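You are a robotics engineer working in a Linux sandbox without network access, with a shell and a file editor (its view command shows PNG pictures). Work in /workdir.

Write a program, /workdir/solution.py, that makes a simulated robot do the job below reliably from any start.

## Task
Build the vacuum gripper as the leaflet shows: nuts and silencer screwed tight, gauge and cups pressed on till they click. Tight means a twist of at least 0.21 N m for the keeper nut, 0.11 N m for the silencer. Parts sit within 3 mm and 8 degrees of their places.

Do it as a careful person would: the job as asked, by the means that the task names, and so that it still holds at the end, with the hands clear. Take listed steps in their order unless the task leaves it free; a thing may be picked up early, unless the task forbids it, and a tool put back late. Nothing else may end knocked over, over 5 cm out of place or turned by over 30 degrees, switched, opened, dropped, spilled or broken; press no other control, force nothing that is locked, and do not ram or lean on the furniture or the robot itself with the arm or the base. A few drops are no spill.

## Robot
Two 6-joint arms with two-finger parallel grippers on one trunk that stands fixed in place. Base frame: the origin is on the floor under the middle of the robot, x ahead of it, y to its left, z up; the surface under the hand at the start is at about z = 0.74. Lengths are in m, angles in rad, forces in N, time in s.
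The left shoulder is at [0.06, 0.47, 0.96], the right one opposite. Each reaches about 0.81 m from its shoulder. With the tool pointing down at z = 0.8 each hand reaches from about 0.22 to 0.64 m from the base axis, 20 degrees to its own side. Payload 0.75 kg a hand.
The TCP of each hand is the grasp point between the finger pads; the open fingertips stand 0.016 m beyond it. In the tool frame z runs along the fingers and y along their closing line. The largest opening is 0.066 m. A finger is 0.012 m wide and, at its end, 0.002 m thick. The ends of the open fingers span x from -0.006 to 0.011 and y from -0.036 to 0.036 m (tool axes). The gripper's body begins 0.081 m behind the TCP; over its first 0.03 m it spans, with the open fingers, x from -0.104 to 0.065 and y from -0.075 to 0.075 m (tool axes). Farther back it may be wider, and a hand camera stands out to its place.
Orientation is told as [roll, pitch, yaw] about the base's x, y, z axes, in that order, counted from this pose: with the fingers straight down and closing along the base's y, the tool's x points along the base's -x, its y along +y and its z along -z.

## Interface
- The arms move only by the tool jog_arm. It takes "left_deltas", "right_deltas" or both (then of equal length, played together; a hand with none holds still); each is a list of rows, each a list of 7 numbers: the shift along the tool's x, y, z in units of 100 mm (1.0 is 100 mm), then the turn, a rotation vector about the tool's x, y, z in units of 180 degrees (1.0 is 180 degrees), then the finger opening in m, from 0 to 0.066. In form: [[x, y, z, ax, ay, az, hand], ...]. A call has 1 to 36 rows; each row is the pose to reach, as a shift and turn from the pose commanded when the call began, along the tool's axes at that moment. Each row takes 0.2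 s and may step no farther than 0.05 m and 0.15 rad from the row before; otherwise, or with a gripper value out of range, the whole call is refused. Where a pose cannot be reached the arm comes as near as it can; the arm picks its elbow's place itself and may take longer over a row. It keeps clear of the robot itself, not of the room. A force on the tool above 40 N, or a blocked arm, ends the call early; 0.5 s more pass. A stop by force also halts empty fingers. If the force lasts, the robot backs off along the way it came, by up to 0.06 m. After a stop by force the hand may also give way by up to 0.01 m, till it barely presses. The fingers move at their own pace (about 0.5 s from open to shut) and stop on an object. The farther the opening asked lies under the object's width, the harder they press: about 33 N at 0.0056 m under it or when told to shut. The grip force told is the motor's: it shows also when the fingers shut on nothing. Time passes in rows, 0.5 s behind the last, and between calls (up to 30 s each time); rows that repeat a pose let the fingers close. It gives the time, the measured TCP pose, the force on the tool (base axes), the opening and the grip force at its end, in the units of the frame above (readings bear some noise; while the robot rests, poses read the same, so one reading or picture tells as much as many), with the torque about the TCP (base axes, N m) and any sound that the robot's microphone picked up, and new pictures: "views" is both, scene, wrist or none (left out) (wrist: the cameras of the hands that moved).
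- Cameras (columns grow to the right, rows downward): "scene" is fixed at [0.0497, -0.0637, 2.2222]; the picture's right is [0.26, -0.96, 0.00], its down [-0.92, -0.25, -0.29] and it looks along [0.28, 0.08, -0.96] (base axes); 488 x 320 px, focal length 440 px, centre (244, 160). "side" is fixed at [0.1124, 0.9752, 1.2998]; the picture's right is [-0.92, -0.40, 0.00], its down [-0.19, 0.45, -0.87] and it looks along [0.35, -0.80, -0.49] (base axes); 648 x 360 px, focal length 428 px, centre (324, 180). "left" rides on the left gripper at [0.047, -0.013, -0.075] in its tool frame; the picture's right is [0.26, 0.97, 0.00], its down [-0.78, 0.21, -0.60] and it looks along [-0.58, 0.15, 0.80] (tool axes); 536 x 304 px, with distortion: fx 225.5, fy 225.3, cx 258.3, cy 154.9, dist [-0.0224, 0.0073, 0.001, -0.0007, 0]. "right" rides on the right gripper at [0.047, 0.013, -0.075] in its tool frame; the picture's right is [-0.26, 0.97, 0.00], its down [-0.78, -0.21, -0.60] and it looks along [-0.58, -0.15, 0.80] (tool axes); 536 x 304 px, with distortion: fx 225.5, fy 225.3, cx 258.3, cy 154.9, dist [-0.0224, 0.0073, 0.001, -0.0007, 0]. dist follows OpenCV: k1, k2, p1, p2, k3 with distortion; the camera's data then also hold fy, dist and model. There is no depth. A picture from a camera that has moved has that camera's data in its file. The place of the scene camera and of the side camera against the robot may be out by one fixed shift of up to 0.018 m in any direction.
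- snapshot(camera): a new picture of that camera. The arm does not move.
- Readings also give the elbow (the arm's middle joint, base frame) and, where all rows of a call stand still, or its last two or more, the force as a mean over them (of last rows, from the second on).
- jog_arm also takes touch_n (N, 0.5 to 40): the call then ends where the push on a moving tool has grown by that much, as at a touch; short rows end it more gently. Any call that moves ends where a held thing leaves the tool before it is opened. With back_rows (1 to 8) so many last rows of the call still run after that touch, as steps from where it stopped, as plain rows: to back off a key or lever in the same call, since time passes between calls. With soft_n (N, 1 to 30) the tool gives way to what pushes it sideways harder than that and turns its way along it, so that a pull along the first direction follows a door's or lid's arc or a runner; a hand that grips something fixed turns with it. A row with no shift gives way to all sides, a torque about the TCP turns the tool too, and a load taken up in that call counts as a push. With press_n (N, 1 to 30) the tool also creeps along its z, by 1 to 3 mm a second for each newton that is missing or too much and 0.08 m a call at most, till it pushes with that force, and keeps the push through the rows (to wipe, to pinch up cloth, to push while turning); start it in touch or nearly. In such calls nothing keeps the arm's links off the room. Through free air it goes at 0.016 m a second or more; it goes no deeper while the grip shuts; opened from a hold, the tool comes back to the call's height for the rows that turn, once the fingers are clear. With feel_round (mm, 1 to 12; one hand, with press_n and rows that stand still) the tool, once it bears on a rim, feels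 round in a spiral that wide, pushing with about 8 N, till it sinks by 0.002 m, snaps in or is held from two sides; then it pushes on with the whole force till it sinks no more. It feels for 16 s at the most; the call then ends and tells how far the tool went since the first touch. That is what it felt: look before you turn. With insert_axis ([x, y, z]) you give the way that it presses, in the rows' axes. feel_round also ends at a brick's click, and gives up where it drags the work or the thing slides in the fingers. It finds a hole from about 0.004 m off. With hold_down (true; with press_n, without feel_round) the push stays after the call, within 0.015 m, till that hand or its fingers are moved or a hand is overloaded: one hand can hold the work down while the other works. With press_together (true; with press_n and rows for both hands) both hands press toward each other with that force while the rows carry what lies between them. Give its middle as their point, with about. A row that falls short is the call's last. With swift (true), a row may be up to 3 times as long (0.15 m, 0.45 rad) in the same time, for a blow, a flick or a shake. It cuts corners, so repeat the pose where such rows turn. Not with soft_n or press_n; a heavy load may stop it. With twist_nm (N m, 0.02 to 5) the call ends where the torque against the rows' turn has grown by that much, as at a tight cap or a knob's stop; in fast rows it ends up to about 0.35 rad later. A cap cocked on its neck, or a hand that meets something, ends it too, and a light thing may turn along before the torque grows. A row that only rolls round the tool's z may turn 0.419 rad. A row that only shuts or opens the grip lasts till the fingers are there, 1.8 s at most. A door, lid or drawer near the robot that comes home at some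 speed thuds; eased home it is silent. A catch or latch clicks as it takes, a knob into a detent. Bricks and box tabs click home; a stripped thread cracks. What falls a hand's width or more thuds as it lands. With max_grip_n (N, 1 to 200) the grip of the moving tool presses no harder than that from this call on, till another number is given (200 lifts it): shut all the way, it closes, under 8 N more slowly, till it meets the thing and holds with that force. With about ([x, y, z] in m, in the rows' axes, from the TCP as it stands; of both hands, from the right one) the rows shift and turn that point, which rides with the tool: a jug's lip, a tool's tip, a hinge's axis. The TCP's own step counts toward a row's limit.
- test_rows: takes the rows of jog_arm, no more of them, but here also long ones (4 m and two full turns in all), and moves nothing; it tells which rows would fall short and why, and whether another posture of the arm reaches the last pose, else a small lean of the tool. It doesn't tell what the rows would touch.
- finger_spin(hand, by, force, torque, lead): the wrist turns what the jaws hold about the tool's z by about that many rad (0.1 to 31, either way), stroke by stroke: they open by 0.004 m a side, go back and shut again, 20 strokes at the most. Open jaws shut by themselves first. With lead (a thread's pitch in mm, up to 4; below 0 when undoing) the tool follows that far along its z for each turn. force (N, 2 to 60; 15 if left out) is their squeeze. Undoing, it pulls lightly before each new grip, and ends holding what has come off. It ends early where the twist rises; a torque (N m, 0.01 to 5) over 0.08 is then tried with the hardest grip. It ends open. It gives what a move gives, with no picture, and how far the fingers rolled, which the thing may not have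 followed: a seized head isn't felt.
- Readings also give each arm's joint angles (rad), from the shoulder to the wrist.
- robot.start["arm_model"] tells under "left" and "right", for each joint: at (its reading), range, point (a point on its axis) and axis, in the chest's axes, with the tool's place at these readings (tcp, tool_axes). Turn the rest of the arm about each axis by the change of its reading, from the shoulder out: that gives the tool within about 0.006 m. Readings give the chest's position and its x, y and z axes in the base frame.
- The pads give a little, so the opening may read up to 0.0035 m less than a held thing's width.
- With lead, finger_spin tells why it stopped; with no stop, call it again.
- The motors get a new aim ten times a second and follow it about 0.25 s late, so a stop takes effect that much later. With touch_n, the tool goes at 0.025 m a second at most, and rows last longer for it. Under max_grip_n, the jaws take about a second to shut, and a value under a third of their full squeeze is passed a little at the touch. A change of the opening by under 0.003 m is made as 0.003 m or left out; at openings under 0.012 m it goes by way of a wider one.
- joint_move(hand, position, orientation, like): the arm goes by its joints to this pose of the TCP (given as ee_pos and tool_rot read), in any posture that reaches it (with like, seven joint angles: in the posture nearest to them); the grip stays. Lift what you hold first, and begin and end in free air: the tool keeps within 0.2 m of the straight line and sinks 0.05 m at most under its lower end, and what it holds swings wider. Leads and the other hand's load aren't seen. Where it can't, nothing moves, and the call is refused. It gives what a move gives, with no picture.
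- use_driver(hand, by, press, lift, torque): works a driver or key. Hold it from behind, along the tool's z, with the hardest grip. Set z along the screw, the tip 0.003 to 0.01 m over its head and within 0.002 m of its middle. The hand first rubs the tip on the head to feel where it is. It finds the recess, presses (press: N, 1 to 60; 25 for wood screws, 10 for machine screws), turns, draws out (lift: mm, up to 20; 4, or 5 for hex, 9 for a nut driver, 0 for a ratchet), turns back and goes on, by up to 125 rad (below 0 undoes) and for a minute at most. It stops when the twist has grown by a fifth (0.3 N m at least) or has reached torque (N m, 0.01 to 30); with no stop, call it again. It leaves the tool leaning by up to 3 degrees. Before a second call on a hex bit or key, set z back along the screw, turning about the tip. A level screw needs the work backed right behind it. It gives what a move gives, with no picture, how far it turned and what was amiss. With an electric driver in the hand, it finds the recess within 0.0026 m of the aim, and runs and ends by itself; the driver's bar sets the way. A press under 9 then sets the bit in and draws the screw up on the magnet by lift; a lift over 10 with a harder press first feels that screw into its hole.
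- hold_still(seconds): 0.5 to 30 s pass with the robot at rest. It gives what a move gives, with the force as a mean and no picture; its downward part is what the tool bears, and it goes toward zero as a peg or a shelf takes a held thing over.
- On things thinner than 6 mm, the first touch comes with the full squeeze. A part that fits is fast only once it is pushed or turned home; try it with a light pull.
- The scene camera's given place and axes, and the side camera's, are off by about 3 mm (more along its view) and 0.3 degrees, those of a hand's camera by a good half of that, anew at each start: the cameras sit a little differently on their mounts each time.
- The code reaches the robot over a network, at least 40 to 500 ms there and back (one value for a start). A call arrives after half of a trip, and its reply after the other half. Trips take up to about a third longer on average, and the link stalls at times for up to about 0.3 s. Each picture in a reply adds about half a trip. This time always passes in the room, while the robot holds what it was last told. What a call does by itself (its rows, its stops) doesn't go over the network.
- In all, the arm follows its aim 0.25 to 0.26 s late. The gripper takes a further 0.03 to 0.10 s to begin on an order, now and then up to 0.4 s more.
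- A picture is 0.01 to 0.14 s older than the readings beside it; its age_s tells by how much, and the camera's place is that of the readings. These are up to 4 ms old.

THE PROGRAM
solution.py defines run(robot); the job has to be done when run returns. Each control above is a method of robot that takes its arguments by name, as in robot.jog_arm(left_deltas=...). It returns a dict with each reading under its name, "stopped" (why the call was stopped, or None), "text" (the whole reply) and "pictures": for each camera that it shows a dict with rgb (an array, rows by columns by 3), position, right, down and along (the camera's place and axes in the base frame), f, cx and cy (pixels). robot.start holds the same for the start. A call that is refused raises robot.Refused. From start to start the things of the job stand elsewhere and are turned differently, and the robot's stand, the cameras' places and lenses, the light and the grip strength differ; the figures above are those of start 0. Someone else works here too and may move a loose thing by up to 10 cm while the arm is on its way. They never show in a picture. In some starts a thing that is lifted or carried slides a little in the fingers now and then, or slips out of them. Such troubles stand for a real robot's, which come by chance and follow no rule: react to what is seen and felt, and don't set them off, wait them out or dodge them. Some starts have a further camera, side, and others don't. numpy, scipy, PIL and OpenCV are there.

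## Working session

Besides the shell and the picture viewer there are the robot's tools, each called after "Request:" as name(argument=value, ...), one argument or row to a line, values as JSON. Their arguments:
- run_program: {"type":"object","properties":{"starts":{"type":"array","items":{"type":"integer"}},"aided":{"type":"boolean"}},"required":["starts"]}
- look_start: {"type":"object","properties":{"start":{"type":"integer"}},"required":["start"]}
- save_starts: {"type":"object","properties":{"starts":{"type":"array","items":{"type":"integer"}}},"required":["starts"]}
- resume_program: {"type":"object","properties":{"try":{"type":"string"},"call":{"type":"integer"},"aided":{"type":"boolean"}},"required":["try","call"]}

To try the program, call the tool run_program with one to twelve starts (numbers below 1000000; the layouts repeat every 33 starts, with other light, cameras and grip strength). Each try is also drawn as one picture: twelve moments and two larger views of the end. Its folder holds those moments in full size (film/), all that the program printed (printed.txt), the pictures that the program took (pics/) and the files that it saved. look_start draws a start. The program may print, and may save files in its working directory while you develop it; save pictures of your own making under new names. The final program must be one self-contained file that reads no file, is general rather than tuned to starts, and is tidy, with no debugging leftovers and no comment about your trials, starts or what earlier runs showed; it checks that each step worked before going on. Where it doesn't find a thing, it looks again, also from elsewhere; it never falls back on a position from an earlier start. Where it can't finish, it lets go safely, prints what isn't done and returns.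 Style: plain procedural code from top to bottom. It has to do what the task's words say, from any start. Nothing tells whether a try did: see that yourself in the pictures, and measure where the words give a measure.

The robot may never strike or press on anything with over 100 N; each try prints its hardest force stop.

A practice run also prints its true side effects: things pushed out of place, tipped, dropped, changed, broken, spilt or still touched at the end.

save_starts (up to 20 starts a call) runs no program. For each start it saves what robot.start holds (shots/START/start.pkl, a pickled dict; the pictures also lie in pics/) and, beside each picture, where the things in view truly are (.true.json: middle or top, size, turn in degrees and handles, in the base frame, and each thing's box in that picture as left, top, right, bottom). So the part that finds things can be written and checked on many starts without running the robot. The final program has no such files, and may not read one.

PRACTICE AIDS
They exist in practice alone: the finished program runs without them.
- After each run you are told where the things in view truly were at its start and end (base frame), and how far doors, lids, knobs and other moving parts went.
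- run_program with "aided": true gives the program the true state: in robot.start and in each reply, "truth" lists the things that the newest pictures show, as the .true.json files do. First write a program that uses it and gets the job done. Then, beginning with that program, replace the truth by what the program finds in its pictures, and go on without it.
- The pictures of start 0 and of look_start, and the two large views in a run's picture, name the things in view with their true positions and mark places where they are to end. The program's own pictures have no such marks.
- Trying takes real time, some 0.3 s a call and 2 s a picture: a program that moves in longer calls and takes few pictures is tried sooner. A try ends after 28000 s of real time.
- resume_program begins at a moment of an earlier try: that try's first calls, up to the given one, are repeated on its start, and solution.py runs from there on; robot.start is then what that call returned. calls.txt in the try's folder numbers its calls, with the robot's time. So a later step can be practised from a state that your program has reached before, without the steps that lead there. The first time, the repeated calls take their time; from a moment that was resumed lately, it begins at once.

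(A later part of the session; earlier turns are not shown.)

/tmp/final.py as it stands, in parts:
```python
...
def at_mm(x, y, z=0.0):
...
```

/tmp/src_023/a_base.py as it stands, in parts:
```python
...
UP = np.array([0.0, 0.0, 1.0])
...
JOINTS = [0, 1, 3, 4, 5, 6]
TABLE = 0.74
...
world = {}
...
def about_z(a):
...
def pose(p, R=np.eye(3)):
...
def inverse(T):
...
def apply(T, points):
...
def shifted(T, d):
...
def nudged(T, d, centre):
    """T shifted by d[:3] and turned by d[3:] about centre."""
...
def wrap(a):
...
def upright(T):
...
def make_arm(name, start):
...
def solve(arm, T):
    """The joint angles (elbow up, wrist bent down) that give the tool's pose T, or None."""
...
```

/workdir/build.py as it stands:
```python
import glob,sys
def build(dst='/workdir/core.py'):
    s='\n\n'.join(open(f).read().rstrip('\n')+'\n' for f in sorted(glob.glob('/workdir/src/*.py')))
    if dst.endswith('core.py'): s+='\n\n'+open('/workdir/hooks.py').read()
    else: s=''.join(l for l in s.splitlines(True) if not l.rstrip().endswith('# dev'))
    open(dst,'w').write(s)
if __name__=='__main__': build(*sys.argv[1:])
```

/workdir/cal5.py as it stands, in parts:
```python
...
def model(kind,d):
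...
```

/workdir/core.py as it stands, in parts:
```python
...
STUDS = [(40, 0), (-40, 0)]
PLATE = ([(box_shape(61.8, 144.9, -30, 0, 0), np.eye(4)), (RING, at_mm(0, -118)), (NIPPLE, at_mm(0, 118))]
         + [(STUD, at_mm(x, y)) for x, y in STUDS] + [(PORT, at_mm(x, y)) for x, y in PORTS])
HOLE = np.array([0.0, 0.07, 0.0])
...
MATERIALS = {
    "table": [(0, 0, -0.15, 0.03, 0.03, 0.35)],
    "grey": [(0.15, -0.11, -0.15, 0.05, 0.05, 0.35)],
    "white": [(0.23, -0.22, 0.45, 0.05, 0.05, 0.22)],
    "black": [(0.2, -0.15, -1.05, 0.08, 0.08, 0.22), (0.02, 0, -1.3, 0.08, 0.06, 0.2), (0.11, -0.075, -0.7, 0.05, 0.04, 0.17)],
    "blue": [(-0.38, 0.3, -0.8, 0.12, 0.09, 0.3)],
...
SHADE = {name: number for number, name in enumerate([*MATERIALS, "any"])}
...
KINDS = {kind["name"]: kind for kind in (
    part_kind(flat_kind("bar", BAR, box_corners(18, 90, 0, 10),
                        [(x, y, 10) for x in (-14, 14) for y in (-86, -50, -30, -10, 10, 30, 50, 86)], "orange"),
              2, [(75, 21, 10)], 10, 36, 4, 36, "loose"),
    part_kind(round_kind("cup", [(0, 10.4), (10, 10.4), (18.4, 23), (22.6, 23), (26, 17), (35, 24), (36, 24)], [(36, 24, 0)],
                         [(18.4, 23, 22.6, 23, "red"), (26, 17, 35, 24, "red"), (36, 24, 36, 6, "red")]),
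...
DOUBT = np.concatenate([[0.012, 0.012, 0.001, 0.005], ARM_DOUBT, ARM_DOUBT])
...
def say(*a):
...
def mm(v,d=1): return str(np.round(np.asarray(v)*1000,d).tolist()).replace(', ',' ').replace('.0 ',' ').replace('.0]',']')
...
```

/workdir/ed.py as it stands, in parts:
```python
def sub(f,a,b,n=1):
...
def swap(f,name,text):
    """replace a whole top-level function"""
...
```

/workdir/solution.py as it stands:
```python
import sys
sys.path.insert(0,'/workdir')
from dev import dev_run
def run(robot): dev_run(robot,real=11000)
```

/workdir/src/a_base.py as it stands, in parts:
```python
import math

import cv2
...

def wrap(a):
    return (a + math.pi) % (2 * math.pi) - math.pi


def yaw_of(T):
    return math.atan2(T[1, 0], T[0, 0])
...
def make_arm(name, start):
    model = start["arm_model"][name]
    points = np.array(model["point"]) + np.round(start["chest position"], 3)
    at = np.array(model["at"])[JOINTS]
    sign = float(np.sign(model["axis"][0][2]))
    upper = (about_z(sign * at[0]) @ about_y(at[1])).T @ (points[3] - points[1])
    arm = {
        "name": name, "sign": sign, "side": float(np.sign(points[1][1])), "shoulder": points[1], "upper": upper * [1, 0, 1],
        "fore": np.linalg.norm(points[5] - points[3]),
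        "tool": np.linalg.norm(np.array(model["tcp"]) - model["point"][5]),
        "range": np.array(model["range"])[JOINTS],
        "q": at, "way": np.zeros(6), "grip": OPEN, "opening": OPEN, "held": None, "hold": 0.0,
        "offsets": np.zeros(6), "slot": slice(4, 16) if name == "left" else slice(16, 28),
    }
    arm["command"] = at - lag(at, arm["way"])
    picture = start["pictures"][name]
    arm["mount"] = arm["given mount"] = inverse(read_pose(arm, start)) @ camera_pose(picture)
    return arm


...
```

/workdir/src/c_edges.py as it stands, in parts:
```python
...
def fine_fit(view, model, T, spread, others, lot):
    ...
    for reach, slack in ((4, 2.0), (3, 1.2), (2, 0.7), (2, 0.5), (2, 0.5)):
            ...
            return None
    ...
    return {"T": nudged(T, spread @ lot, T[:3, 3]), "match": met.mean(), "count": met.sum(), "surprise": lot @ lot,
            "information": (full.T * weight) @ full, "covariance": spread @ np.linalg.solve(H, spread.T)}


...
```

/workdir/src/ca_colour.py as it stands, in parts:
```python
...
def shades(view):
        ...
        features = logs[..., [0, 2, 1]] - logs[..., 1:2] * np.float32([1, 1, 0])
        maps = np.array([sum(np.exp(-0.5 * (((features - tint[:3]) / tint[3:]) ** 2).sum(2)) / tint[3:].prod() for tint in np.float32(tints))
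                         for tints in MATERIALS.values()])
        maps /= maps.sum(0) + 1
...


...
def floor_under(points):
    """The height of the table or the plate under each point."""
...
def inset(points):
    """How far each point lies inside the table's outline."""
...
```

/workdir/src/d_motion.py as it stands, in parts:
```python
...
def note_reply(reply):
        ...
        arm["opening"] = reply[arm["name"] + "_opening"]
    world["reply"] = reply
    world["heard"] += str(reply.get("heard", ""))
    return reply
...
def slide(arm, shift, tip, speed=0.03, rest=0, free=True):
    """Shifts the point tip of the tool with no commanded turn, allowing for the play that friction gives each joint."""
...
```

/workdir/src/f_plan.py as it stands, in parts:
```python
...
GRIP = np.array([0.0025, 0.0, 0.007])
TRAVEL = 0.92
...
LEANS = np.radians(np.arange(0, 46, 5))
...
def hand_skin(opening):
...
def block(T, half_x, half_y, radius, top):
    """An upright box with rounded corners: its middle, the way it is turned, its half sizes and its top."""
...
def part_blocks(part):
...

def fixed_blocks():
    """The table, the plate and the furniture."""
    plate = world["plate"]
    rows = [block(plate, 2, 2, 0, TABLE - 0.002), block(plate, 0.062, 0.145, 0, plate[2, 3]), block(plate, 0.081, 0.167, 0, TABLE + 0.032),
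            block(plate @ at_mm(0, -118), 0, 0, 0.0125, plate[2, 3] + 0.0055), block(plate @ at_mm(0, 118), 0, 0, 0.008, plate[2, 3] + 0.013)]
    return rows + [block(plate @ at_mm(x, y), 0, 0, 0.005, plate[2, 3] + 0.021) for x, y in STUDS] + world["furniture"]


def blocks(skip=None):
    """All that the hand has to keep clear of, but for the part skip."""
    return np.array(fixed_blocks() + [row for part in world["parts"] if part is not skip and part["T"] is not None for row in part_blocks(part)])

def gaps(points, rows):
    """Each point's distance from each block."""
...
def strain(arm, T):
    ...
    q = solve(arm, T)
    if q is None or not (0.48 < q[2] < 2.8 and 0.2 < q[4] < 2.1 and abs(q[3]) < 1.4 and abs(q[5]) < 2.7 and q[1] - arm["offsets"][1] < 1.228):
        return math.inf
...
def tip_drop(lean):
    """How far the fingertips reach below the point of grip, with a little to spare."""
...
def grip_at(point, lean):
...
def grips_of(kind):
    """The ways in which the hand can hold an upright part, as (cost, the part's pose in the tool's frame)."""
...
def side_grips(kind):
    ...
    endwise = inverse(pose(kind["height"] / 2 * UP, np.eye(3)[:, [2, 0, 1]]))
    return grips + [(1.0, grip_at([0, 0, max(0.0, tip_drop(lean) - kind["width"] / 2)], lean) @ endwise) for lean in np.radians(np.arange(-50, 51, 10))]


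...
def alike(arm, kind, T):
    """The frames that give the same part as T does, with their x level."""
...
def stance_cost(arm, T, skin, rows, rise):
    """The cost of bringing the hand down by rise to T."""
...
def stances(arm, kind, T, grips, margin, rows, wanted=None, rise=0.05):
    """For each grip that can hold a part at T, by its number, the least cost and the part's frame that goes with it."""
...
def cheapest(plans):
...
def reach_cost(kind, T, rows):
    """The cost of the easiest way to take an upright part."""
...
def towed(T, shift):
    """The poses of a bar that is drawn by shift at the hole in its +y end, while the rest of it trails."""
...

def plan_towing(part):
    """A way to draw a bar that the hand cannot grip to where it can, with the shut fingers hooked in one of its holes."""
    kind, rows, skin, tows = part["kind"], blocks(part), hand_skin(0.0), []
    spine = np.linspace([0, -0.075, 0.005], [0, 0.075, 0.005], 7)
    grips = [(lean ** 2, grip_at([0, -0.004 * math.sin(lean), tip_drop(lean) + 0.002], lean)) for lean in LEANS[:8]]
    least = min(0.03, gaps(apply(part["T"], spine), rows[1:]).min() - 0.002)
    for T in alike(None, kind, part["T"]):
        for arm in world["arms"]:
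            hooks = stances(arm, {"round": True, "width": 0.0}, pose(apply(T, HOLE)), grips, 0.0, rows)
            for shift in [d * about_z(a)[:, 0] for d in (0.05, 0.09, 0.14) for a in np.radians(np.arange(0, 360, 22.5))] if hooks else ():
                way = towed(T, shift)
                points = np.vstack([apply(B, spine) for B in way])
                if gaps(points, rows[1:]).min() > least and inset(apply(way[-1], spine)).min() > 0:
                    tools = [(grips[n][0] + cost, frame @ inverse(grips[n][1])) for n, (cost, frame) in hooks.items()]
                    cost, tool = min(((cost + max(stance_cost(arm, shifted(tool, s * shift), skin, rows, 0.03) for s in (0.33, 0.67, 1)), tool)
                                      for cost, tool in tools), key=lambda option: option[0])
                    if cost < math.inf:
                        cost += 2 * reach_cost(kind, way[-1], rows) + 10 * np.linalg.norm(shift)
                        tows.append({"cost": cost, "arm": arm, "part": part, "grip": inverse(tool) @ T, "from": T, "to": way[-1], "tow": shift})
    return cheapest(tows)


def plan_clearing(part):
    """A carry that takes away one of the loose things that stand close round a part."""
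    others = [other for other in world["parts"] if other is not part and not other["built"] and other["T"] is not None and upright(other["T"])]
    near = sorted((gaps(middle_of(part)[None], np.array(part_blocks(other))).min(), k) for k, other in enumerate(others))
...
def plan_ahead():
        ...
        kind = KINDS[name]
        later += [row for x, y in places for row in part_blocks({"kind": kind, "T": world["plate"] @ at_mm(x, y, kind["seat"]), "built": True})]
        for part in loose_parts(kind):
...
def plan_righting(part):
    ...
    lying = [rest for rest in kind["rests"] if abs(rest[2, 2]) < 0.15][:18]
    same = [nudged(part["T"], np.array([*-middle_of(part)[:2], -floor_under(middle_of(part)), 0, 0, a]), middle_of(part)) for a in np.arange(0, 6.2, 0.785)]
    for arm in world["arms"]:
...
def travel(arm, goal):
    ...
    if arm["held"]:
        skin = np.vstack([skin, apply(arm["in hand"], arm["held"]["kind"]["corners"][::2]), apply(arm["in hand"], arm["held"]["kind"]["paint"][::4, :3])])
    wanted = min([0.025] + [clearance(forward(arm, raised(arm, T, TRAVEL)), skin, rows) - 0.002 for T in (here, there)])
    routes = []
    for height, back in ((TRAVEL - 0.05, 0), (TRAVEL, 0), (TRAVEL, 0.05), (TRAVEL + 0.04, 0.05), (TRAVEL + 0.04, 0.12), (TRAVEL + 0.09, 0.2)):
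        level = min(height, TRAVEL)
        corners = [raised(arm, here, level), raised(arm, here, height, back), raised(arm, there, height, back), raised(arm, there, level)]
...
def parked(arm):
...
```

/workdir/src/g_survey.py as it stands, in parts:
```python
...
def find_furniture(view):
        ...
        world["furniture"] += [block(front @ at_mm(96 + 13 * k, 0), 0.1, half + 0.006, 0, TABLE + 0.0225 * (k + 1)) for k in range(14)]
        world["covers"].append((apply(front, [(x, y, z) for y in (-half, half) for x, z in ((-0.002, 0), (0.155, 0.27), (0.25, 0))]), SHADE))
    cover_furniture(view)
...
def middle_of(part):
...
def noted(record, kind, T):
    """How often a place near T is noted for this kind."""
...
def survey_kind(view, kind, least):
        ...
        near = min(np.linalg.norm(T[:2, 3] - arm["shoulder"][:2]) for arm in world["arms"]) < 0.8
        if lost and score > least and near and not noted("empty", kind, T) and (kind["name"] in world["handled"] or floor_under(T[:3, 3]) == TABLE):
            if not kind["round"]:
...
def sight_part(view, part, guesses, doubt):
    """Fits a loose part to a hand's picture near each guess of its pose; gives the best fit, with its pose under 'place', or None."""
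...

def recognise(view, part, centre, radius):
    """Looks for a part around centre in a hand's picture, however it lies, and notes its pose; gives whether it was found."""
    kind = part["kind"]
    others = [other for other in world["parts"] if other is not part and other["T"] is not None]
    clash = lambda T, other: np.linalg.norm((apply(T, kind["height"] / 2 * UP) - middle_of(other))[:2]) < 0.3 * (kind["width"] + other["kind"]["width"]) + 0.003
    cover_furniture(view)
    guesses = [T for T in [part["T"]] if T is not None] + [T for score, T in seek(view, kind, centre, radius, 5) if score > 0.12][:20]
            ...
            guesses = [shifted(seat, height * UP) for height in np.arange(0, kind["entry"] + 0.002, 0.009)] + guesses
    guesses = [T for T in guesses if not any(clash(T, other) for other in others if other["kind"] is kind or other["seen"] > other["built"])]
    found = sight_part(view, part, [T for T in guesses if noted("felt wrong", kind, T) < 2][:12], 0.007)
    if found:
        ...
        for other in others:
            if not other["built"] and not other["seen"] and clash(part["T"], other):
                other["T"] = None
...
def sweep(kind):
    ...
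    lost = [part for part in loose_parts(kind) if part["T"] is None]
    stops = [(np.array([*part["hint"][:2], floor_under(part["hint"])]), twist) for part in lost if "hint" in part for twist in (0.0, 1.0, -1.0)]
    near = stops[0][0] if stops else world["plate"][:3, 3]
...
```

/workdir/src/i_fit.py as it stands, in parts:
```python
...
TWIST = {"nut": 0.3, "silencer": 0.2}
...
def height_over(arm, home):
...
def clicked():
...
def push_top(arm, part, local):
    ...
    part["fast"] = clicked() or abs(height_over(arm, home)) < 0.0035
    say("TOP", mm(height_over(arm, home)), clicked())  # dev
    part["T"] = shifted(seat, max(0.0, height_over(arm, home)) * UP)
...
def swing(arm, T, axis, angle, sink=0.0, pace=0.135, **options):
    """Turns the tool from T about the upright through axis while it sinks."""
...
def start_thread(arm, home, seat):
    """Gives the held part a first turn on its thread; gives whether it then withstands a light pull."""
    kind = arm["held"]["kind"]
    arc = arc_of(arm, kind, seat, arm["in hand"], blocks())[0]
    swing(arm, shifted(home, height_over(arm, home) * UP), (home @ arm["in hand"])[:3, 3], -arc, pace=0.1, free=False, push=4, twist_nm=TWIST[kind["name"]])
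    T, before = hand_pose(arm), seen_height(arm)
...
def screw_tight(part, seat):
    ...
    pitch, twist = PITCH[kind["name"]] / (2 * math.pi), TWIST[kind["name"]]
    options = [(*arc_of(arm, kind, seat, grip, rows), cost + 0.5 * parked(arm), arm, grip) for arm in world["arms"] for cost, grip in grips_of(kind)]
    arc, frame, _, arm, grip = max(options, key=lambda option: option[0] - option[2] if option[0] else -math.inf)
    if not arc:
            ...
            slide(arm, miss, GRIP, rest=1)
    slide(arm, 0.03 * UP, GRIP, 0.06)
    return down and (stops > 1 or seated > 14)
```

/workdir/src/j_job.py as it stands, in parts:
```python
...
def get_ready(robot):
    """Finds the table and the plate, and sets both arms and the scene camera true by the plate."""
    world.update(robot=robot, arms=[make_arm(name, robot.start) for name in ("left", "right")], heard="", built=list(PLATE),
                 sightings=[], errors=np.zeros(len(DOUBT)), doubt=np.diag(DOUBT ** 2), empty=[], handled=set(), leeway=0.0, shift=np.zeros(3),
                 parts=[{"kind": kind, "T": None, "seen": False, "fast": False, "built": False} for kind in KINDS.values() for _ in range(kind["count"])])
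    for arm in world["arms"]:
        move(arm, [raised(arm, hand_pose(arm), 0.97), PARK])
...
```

```bash
cd /workdir && python - <<'E'
from ed import *
sub('a_base.py','import math\n','''"""Builds the vacuum gripper on its manifold plate: cartridge, filters, stems, keeper bars, nuts, gauge, silencer, cups.

The scene camera finds the plate and the parts by their colours. The hands' cameras fit each thing's outline, and every sighting
of the plate refines how far the arms' readings are off. Each part is taken, lined up over its seat by sight, pushed or screwed
home and looked at again. After a trouble the hands are freed, the table is surveyed anew and the step is planned afresh.

Poses are 4 x 4 matrices in the base frame unless said otherwise; lengths are in m, the shapes' figures in mm.
"""
import math
''')
sub('a_base.py','''def wrap(a):
    return (a + math.pi) % (2 * math.pi) - math.pi


''','')
sub('a_base.py','''        "range": np.array(model["range"])[JOINTS],\n''','')
sub('c_edges.py','''"information": (full.T * weight) @ full, "covariance": spread @ np.linalg.solve(H, spread.T)}''','''"information": (full.T * weight) @ full}''')
sub('d_motion.py','''    world["reply"] = reply\n''','''    world["reply"] = reply  # dev\n''')
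sub('ca_colour.py','''        maps = np.array([sum(np.exp(-0.5 * (((features - tint[:3]) / tint[3:]) ** 2).sum(2)) / tint[3:].prod() for tint in np.float32(tints))
                         for tints in MATERIALS.values()])''','''        maps = np.array([sum(np.exp(-0.5 * (((features - tint[:3]) / tint[3:]) ** 2).sum(2)) / tint[3:].prod()
                             for tint in np.float32(tints)) for tints in MATERIALS.values()])''')
swap('f_plan.py','fixed_blocks','''def fixed_blocks():
    """The table, the plate with its fittings, and the furniture."""
    plate, top = world["plate"], world["plate"][2, 3]
    rows = [block(plate, 2, 2, 0, TABLE - 0.002), block(plate, 0.062, 0.145, 0, top), block(plate, 0.081, 0.167, 0, TABLE + 0.032),
            block(plate @ at_mm(0, -118), 0, 0, 0.0125, top + 0.0055), block(plate @ at_mm(0, 118), 0, 0, 0.008, top + 0.013)]
    return rows + [block(plate @ at_mm(x, y), 0, 0, 0.005, top + 0.021) for x, y in STUDS] + world["furniture"]
''')
sub('f_plan.py','''    return np.array(fixed_blocks() + [row for part in world["parts"] if part is not skip and part["T"] is not None for row in part_blocks(part)])''',
'''    parts = [part for part in world["parts"] if part is not skip and part["T"] is not None]
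    return np.array(fixed_blocks() + [row for part in parts for row in part_blocks(part)])''')
sub('f_plan.py','''    if q is None or not (0.48 < q[2] < 2.8 and 0.2 < q[4] < 2.1 and abs(q[3]) < 1.4 and abs(q[5]) < 2.7 and q[1] - arm["offsets"][1] < 1.228):''',
'''    if q is None or not (q[1] - arm["offsets"][1] < 1.228 and 0.48 < q[2] < 2.8
                         and abs(q[3]) < 1.4 and 0.2 < q[4] < 2.1 and abs(q[5]) < 2.7):''')
sub('f_plan.py','''@ endwise) for lean in np.radians(np.arange(-50, 51, 10))]''','''@ endwise)
                    for lean in np.radians(np.arange(-50, 51, 10))]''')
swap('f_plan.py','plan_towing','''def plan_towing(part):
    """A way to draw a bar that the hand cannot grip to where it can, with the shut fingers hooked in one of its holes."""
    kind, rows, skin, tows = part["kind"], blocks(part), hand_skin(0.0), []
    spine = np.linspace([0, -0.075, 0.005], [0, 0.075, 0.005], 7)
    grips = [(lean ** 2, grip_at([0, -0.004 * math.sin(lean), tip_drop(lean) + 0.002], lean)) for lean in LEANS[:8]]
    shifts = [d * about_z(a)[:, 0] for d in (0.05, 0.09, 0.14) for a in np.radians(np.arange(0, 360, 22.5))]
    least = min(0.03, gaps(apply(part["T"], spine), rows[1:]).min() - 0.002)
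    for T in alike(None, kind, part["T"]):
        for arm in world["arms"]:
            hooks = stances(arm, {"round": True, "width": 0.0}, pose(apply(T, HOLE)), grips, 0.0, rows)
            tools = [(grips[n][0] + cost, frame @ inverse(grips[n][1])) for n, (cost, frame) in hooks.items()]
            for shift in shifts if hooks else ():
                way = towed(T, shift)
                if gaps(np.vstack([apply(B, spine) for B in way]), rows[1:]).min() <= least or inset(apply(way[-1], spine)).min() <= 0:
                    continue
                costs = [cost + max(stance_cost(arm, shifted(tool, s * shift), skin, rows, 0.03) for s in (0.33, 0.67, 1))
                         for cost, tool in tools]
                if min(costs) < math.inf:
                    tows.append({"cost": min(costs) + 2 * reach_cost(kind, way[-1], rows) + 10 * np.linalg.norm(shift), "arm": arm,
                                 "part": part, "grip": inverse(tools[np.argmin(costs)][1]) @ T, "from": T, "to": way[-1], "tow": shift})
    return cheapest(tows)
''')
sub('f_plan.py','''    others = [other for other in world["parts"] if other is not part and not other["built"] and other["T"] is not None and upright(other["T"])]''',
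'''    others = [other for other in world["parts"]
              if other is not part and not other["built"] and other["T"] is not None and upright(other["T"])]''')
sub('f_plan.py','''        later += [row for x, y in places for row in part_blocks({"kind": kind, "T": world["plate"] @ at_mm(x, y, kind["seat"]), "built": True})]''',
'''        for x, y in places:
            later += part_blocks({"kind": kind, "T": world["plate"] @ at_mm(x, y, kind["seat"]), "built": True})''')
sub('f_plan.py','''    same = [nudged(part["T"], np.array([*-middle_of(part)[:2], -floor_under(middle_of(part)), 0, 0, a]), middle_of(part)) for a in np.arange(0, 6.2, 0.785)]''',
'''    middle = middle_of(part)
    same = [nudged(part["T"], np.array([*-middle[:2], -floor_under(middle), 0, 0, a]), middle) for a in np.arange(0, 6.2, 0.785)]''')
sub('f_plan.py','''        skin = np.vstack([skin, apply(arm["in hand"], arm["held"]["kind"]["corners"][::2]), apply(arm["in hand"], arm["held"]["kind"]["paint"][::4, :3])])''',
'''        kind = arm["held"]["kind"]
        skin = np.vstack([skin, apply(arm["in hand"], np.vstack([kind["corners"][::2], kind["paint"][::4, :3]]))])''')
sub('f_plan.py','''    for height, back in ((TRAVEL - 0.05, 0), (TRAVEL, 0), (TRAVEL, 0.05), (TRAVEL + 0.04, 0.05), (TRAVEL + 0.04, 0.12), (TRAVEL + 0.09, 0.2)):
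        level = min(height, TRAVEL)''','''    for above, back in ((-0.05, 0), (0, 0), (0, 0.05), (0.04, 0.05), (0.04, 0.12), (0.09, 0.2)):
        height, level = TRAVEL + above, TRAVEL + min(above, 0)''')
sub('g_survey.py','''        world["covers"].append((apply(front, [(x, y, z) for y in (-half, half) for x, z in ((-0.002, 0), (0.155, 0.27), (0.25, 0))]), SHADE))''',
'''        wedge = [(x, y, z) for y in (-half, half) for x, z in ((-0.002, 0), (0.155, 0.27), (0.25, 0))]
        world["covers"].append((apply(front, wedge), SHADE))''')
sub('g_survey.py','''        if lost and score > least and near and not noted("empty", kind, T) and (kind["name"] in world["handled"] or floor_under(T[:3, 3]) == TABLE):''',
'''        likely = not noted("empty", kind, T) and (kind["name"] in world["handled"] or floor_under(T[:3, 3]) == TABLE)
        if lost and score > least and near and likely:''')
sub('g_survey.py','''def recognise(view''','''def clash(kind, T, other):
    """Whether a part of this kind at T would take the room of another."""
    gap = np.linalg.norm((apply(T, kind["height"] / 2 * UP) - middle_of(other))[:2])
    return gap < 0.3 * (kind["width"] + other["kind"]["width"]) + 0.003


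def recognise(view''')
sub('g_survey.py','''    clash = lambda T, other: np.linalg.norm((apply(T, kind["height"] / 2 * UP) - middle_of(other))[:2]) < 0.3 * (kind["width"] + other["kind"]["width"]) + 0.003
''','''    sure = [other for other in others if other["kind"] is kind or (other["seen"] and not other["built"])]
''')
sub('g_survey.py','''    guesses = [T for T in guesses if not any(clash(T, other) for other in others if other["kind"] is kind or other["seen"] > other["built"])]
    found = sight_part(view, part, [T for T in guesses if noted("felt wrong", kind, T) < 2][:12], 0.007)''','''    guesses = [T for T in guesses if noted("felt wrong", kind, T) < 2 and not any(clash(kind, T, other) for other in sure)]
    found = sight_part(view, part, guesses[:12], 0.007)''')
sub('g_survey.py','clash(part["T"], other)','clash(kind, part["T"], other)')
sub('g_survey.py','''    stops = [(np.array([*part["hint"][:2], floor_under(part["hint"])]), twist) for part in lost if "hint" in part for twist in (0.0, 1.0, -1.0)]''',
'''    hints = [part["hint"] for part in lost if "hint" in part]
    stops = [(np.array([*hint[:2], floor_under(hint)]), twist) for hint in hints for twist in (0.0, 1.0, -1.0)]''')
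sub('i_fit.py','''    swing(arm, shifted(home, height_over(arm, home) * UP), (home @ arm["in hand"])[:3, 3], -arc, pace=0.1, free=False, push=4, twist_nm=TWIST[kind["name"]])''',
'''    start, axis = shifted(home, height_over(arm, home) * UP), (home @ arm["in hand"])[:3, 3]
    swing(arm, start, axis, -arc, pace=0.1, free=False, push=4, twist_nm=TWIST[kind["name"]])''')
sub('i_fit.py','''cost + 0.5 * parked(arm), arm, grip) for arm in world["arms"] for cost, grip in grips_of(kind)]''','''cost + 0.5 * parked(arm), arm, grip)
               for arm in world["arms"] for cost, grip in grips_of(kind)]''')
sub('j_job.py','''    world.update(robot=robot, arms=[make_arm(name, robot.start) for name in ("left", "right")], heard="", built=list(PLATE),
                 sightings=[], errors=np.zeros(len(DOUBT)), doubt=np.diag(DOUBT ** 2), empty=[], handled=set(), leeway=0.0, shift=np.zeros(3),
                 parts=[{"kind": kind, "T": None, "seen": False, "fast": False, "built": False} for kind in KINDS.values() for _ in range(kind["count"])])''',
'''    world.update(robot=robot, arms=[make_arm(name, robot.start) for name in ("left", "right")], heard="", built=list(PLATE),
                 sightings=[], errors=np.zeros(len(DOUBT)), doubt=np.diag(DOUBT ** 2), empty=[], handled=set(), leeway=0.0)
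    world["parts"] = [{"kind": kind, "T": None, "seen": False, "fast": False, "built": False}
                      for kind in KINDS.values() for _ in range(kind["count"])]''')
sub('i_fit.py','''    slide(arm, 0.03 * UP, GRIP, 0.06)
    return down and (stops > 1 or seated > 14)''','''    slide(arm, 0.03 * UP, GRIP, 0.06)
    if down and stops < 2 and seated > 14:
        print("The %s is down and as tight as the fingers can turn it." % kind["name"])
    return down and (stops > 1 or seated > 14)''')
sub('i_fit.py','''    say("TOP", mm''','''    if part["fast"] and kind["joint"] == "snap" and not clicked():
        print("The %s is down, but no click was heard." % kind["name"])
    say("TOP", mm''')
E
grep -n '"shift"' src/*.py | cut -c1-120; grep -n "^def " src/*.py | wc -l; python build.py; python fake.py 020 99 2>&1 | tail -2;  python fake.py 020 109 0.04 3 2>&1 | tail -2; grep -h "TOP" runs/02[678]*/notes.txt | grep -v STOP | awk '{print $NF}' | sort | uniq -c
```

```text
src/g_survey.py:227:    view["T"] = shifted(view["T"], world["shift"])
src/j_job.py:51:    world["shift"] = (world["plate"] - plate)[:3, 3]
src/j_job.py:52:    say("shift", mm(world["shift"]))  # dev
171
The vacuum gripper is built.
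built 19 sim 1472 real 68 calls 912
The vacuum gripper is built.
built 19 sim 1247 real 51 calls 786
    185 False
      1 True
```

```bash
cd /workdir && python build.py solution.py && cp solution.py /workdir/final_a.py && python -c "
import ast;s=open('solution.py').read();ast.parse(s);print(len(s.splitlines()),max(map(len,s.splitlines())))
import solution" && grep -nE "say\(|show\(|truth|# dev|open\(" solution.py
```

```text
2068 139
```

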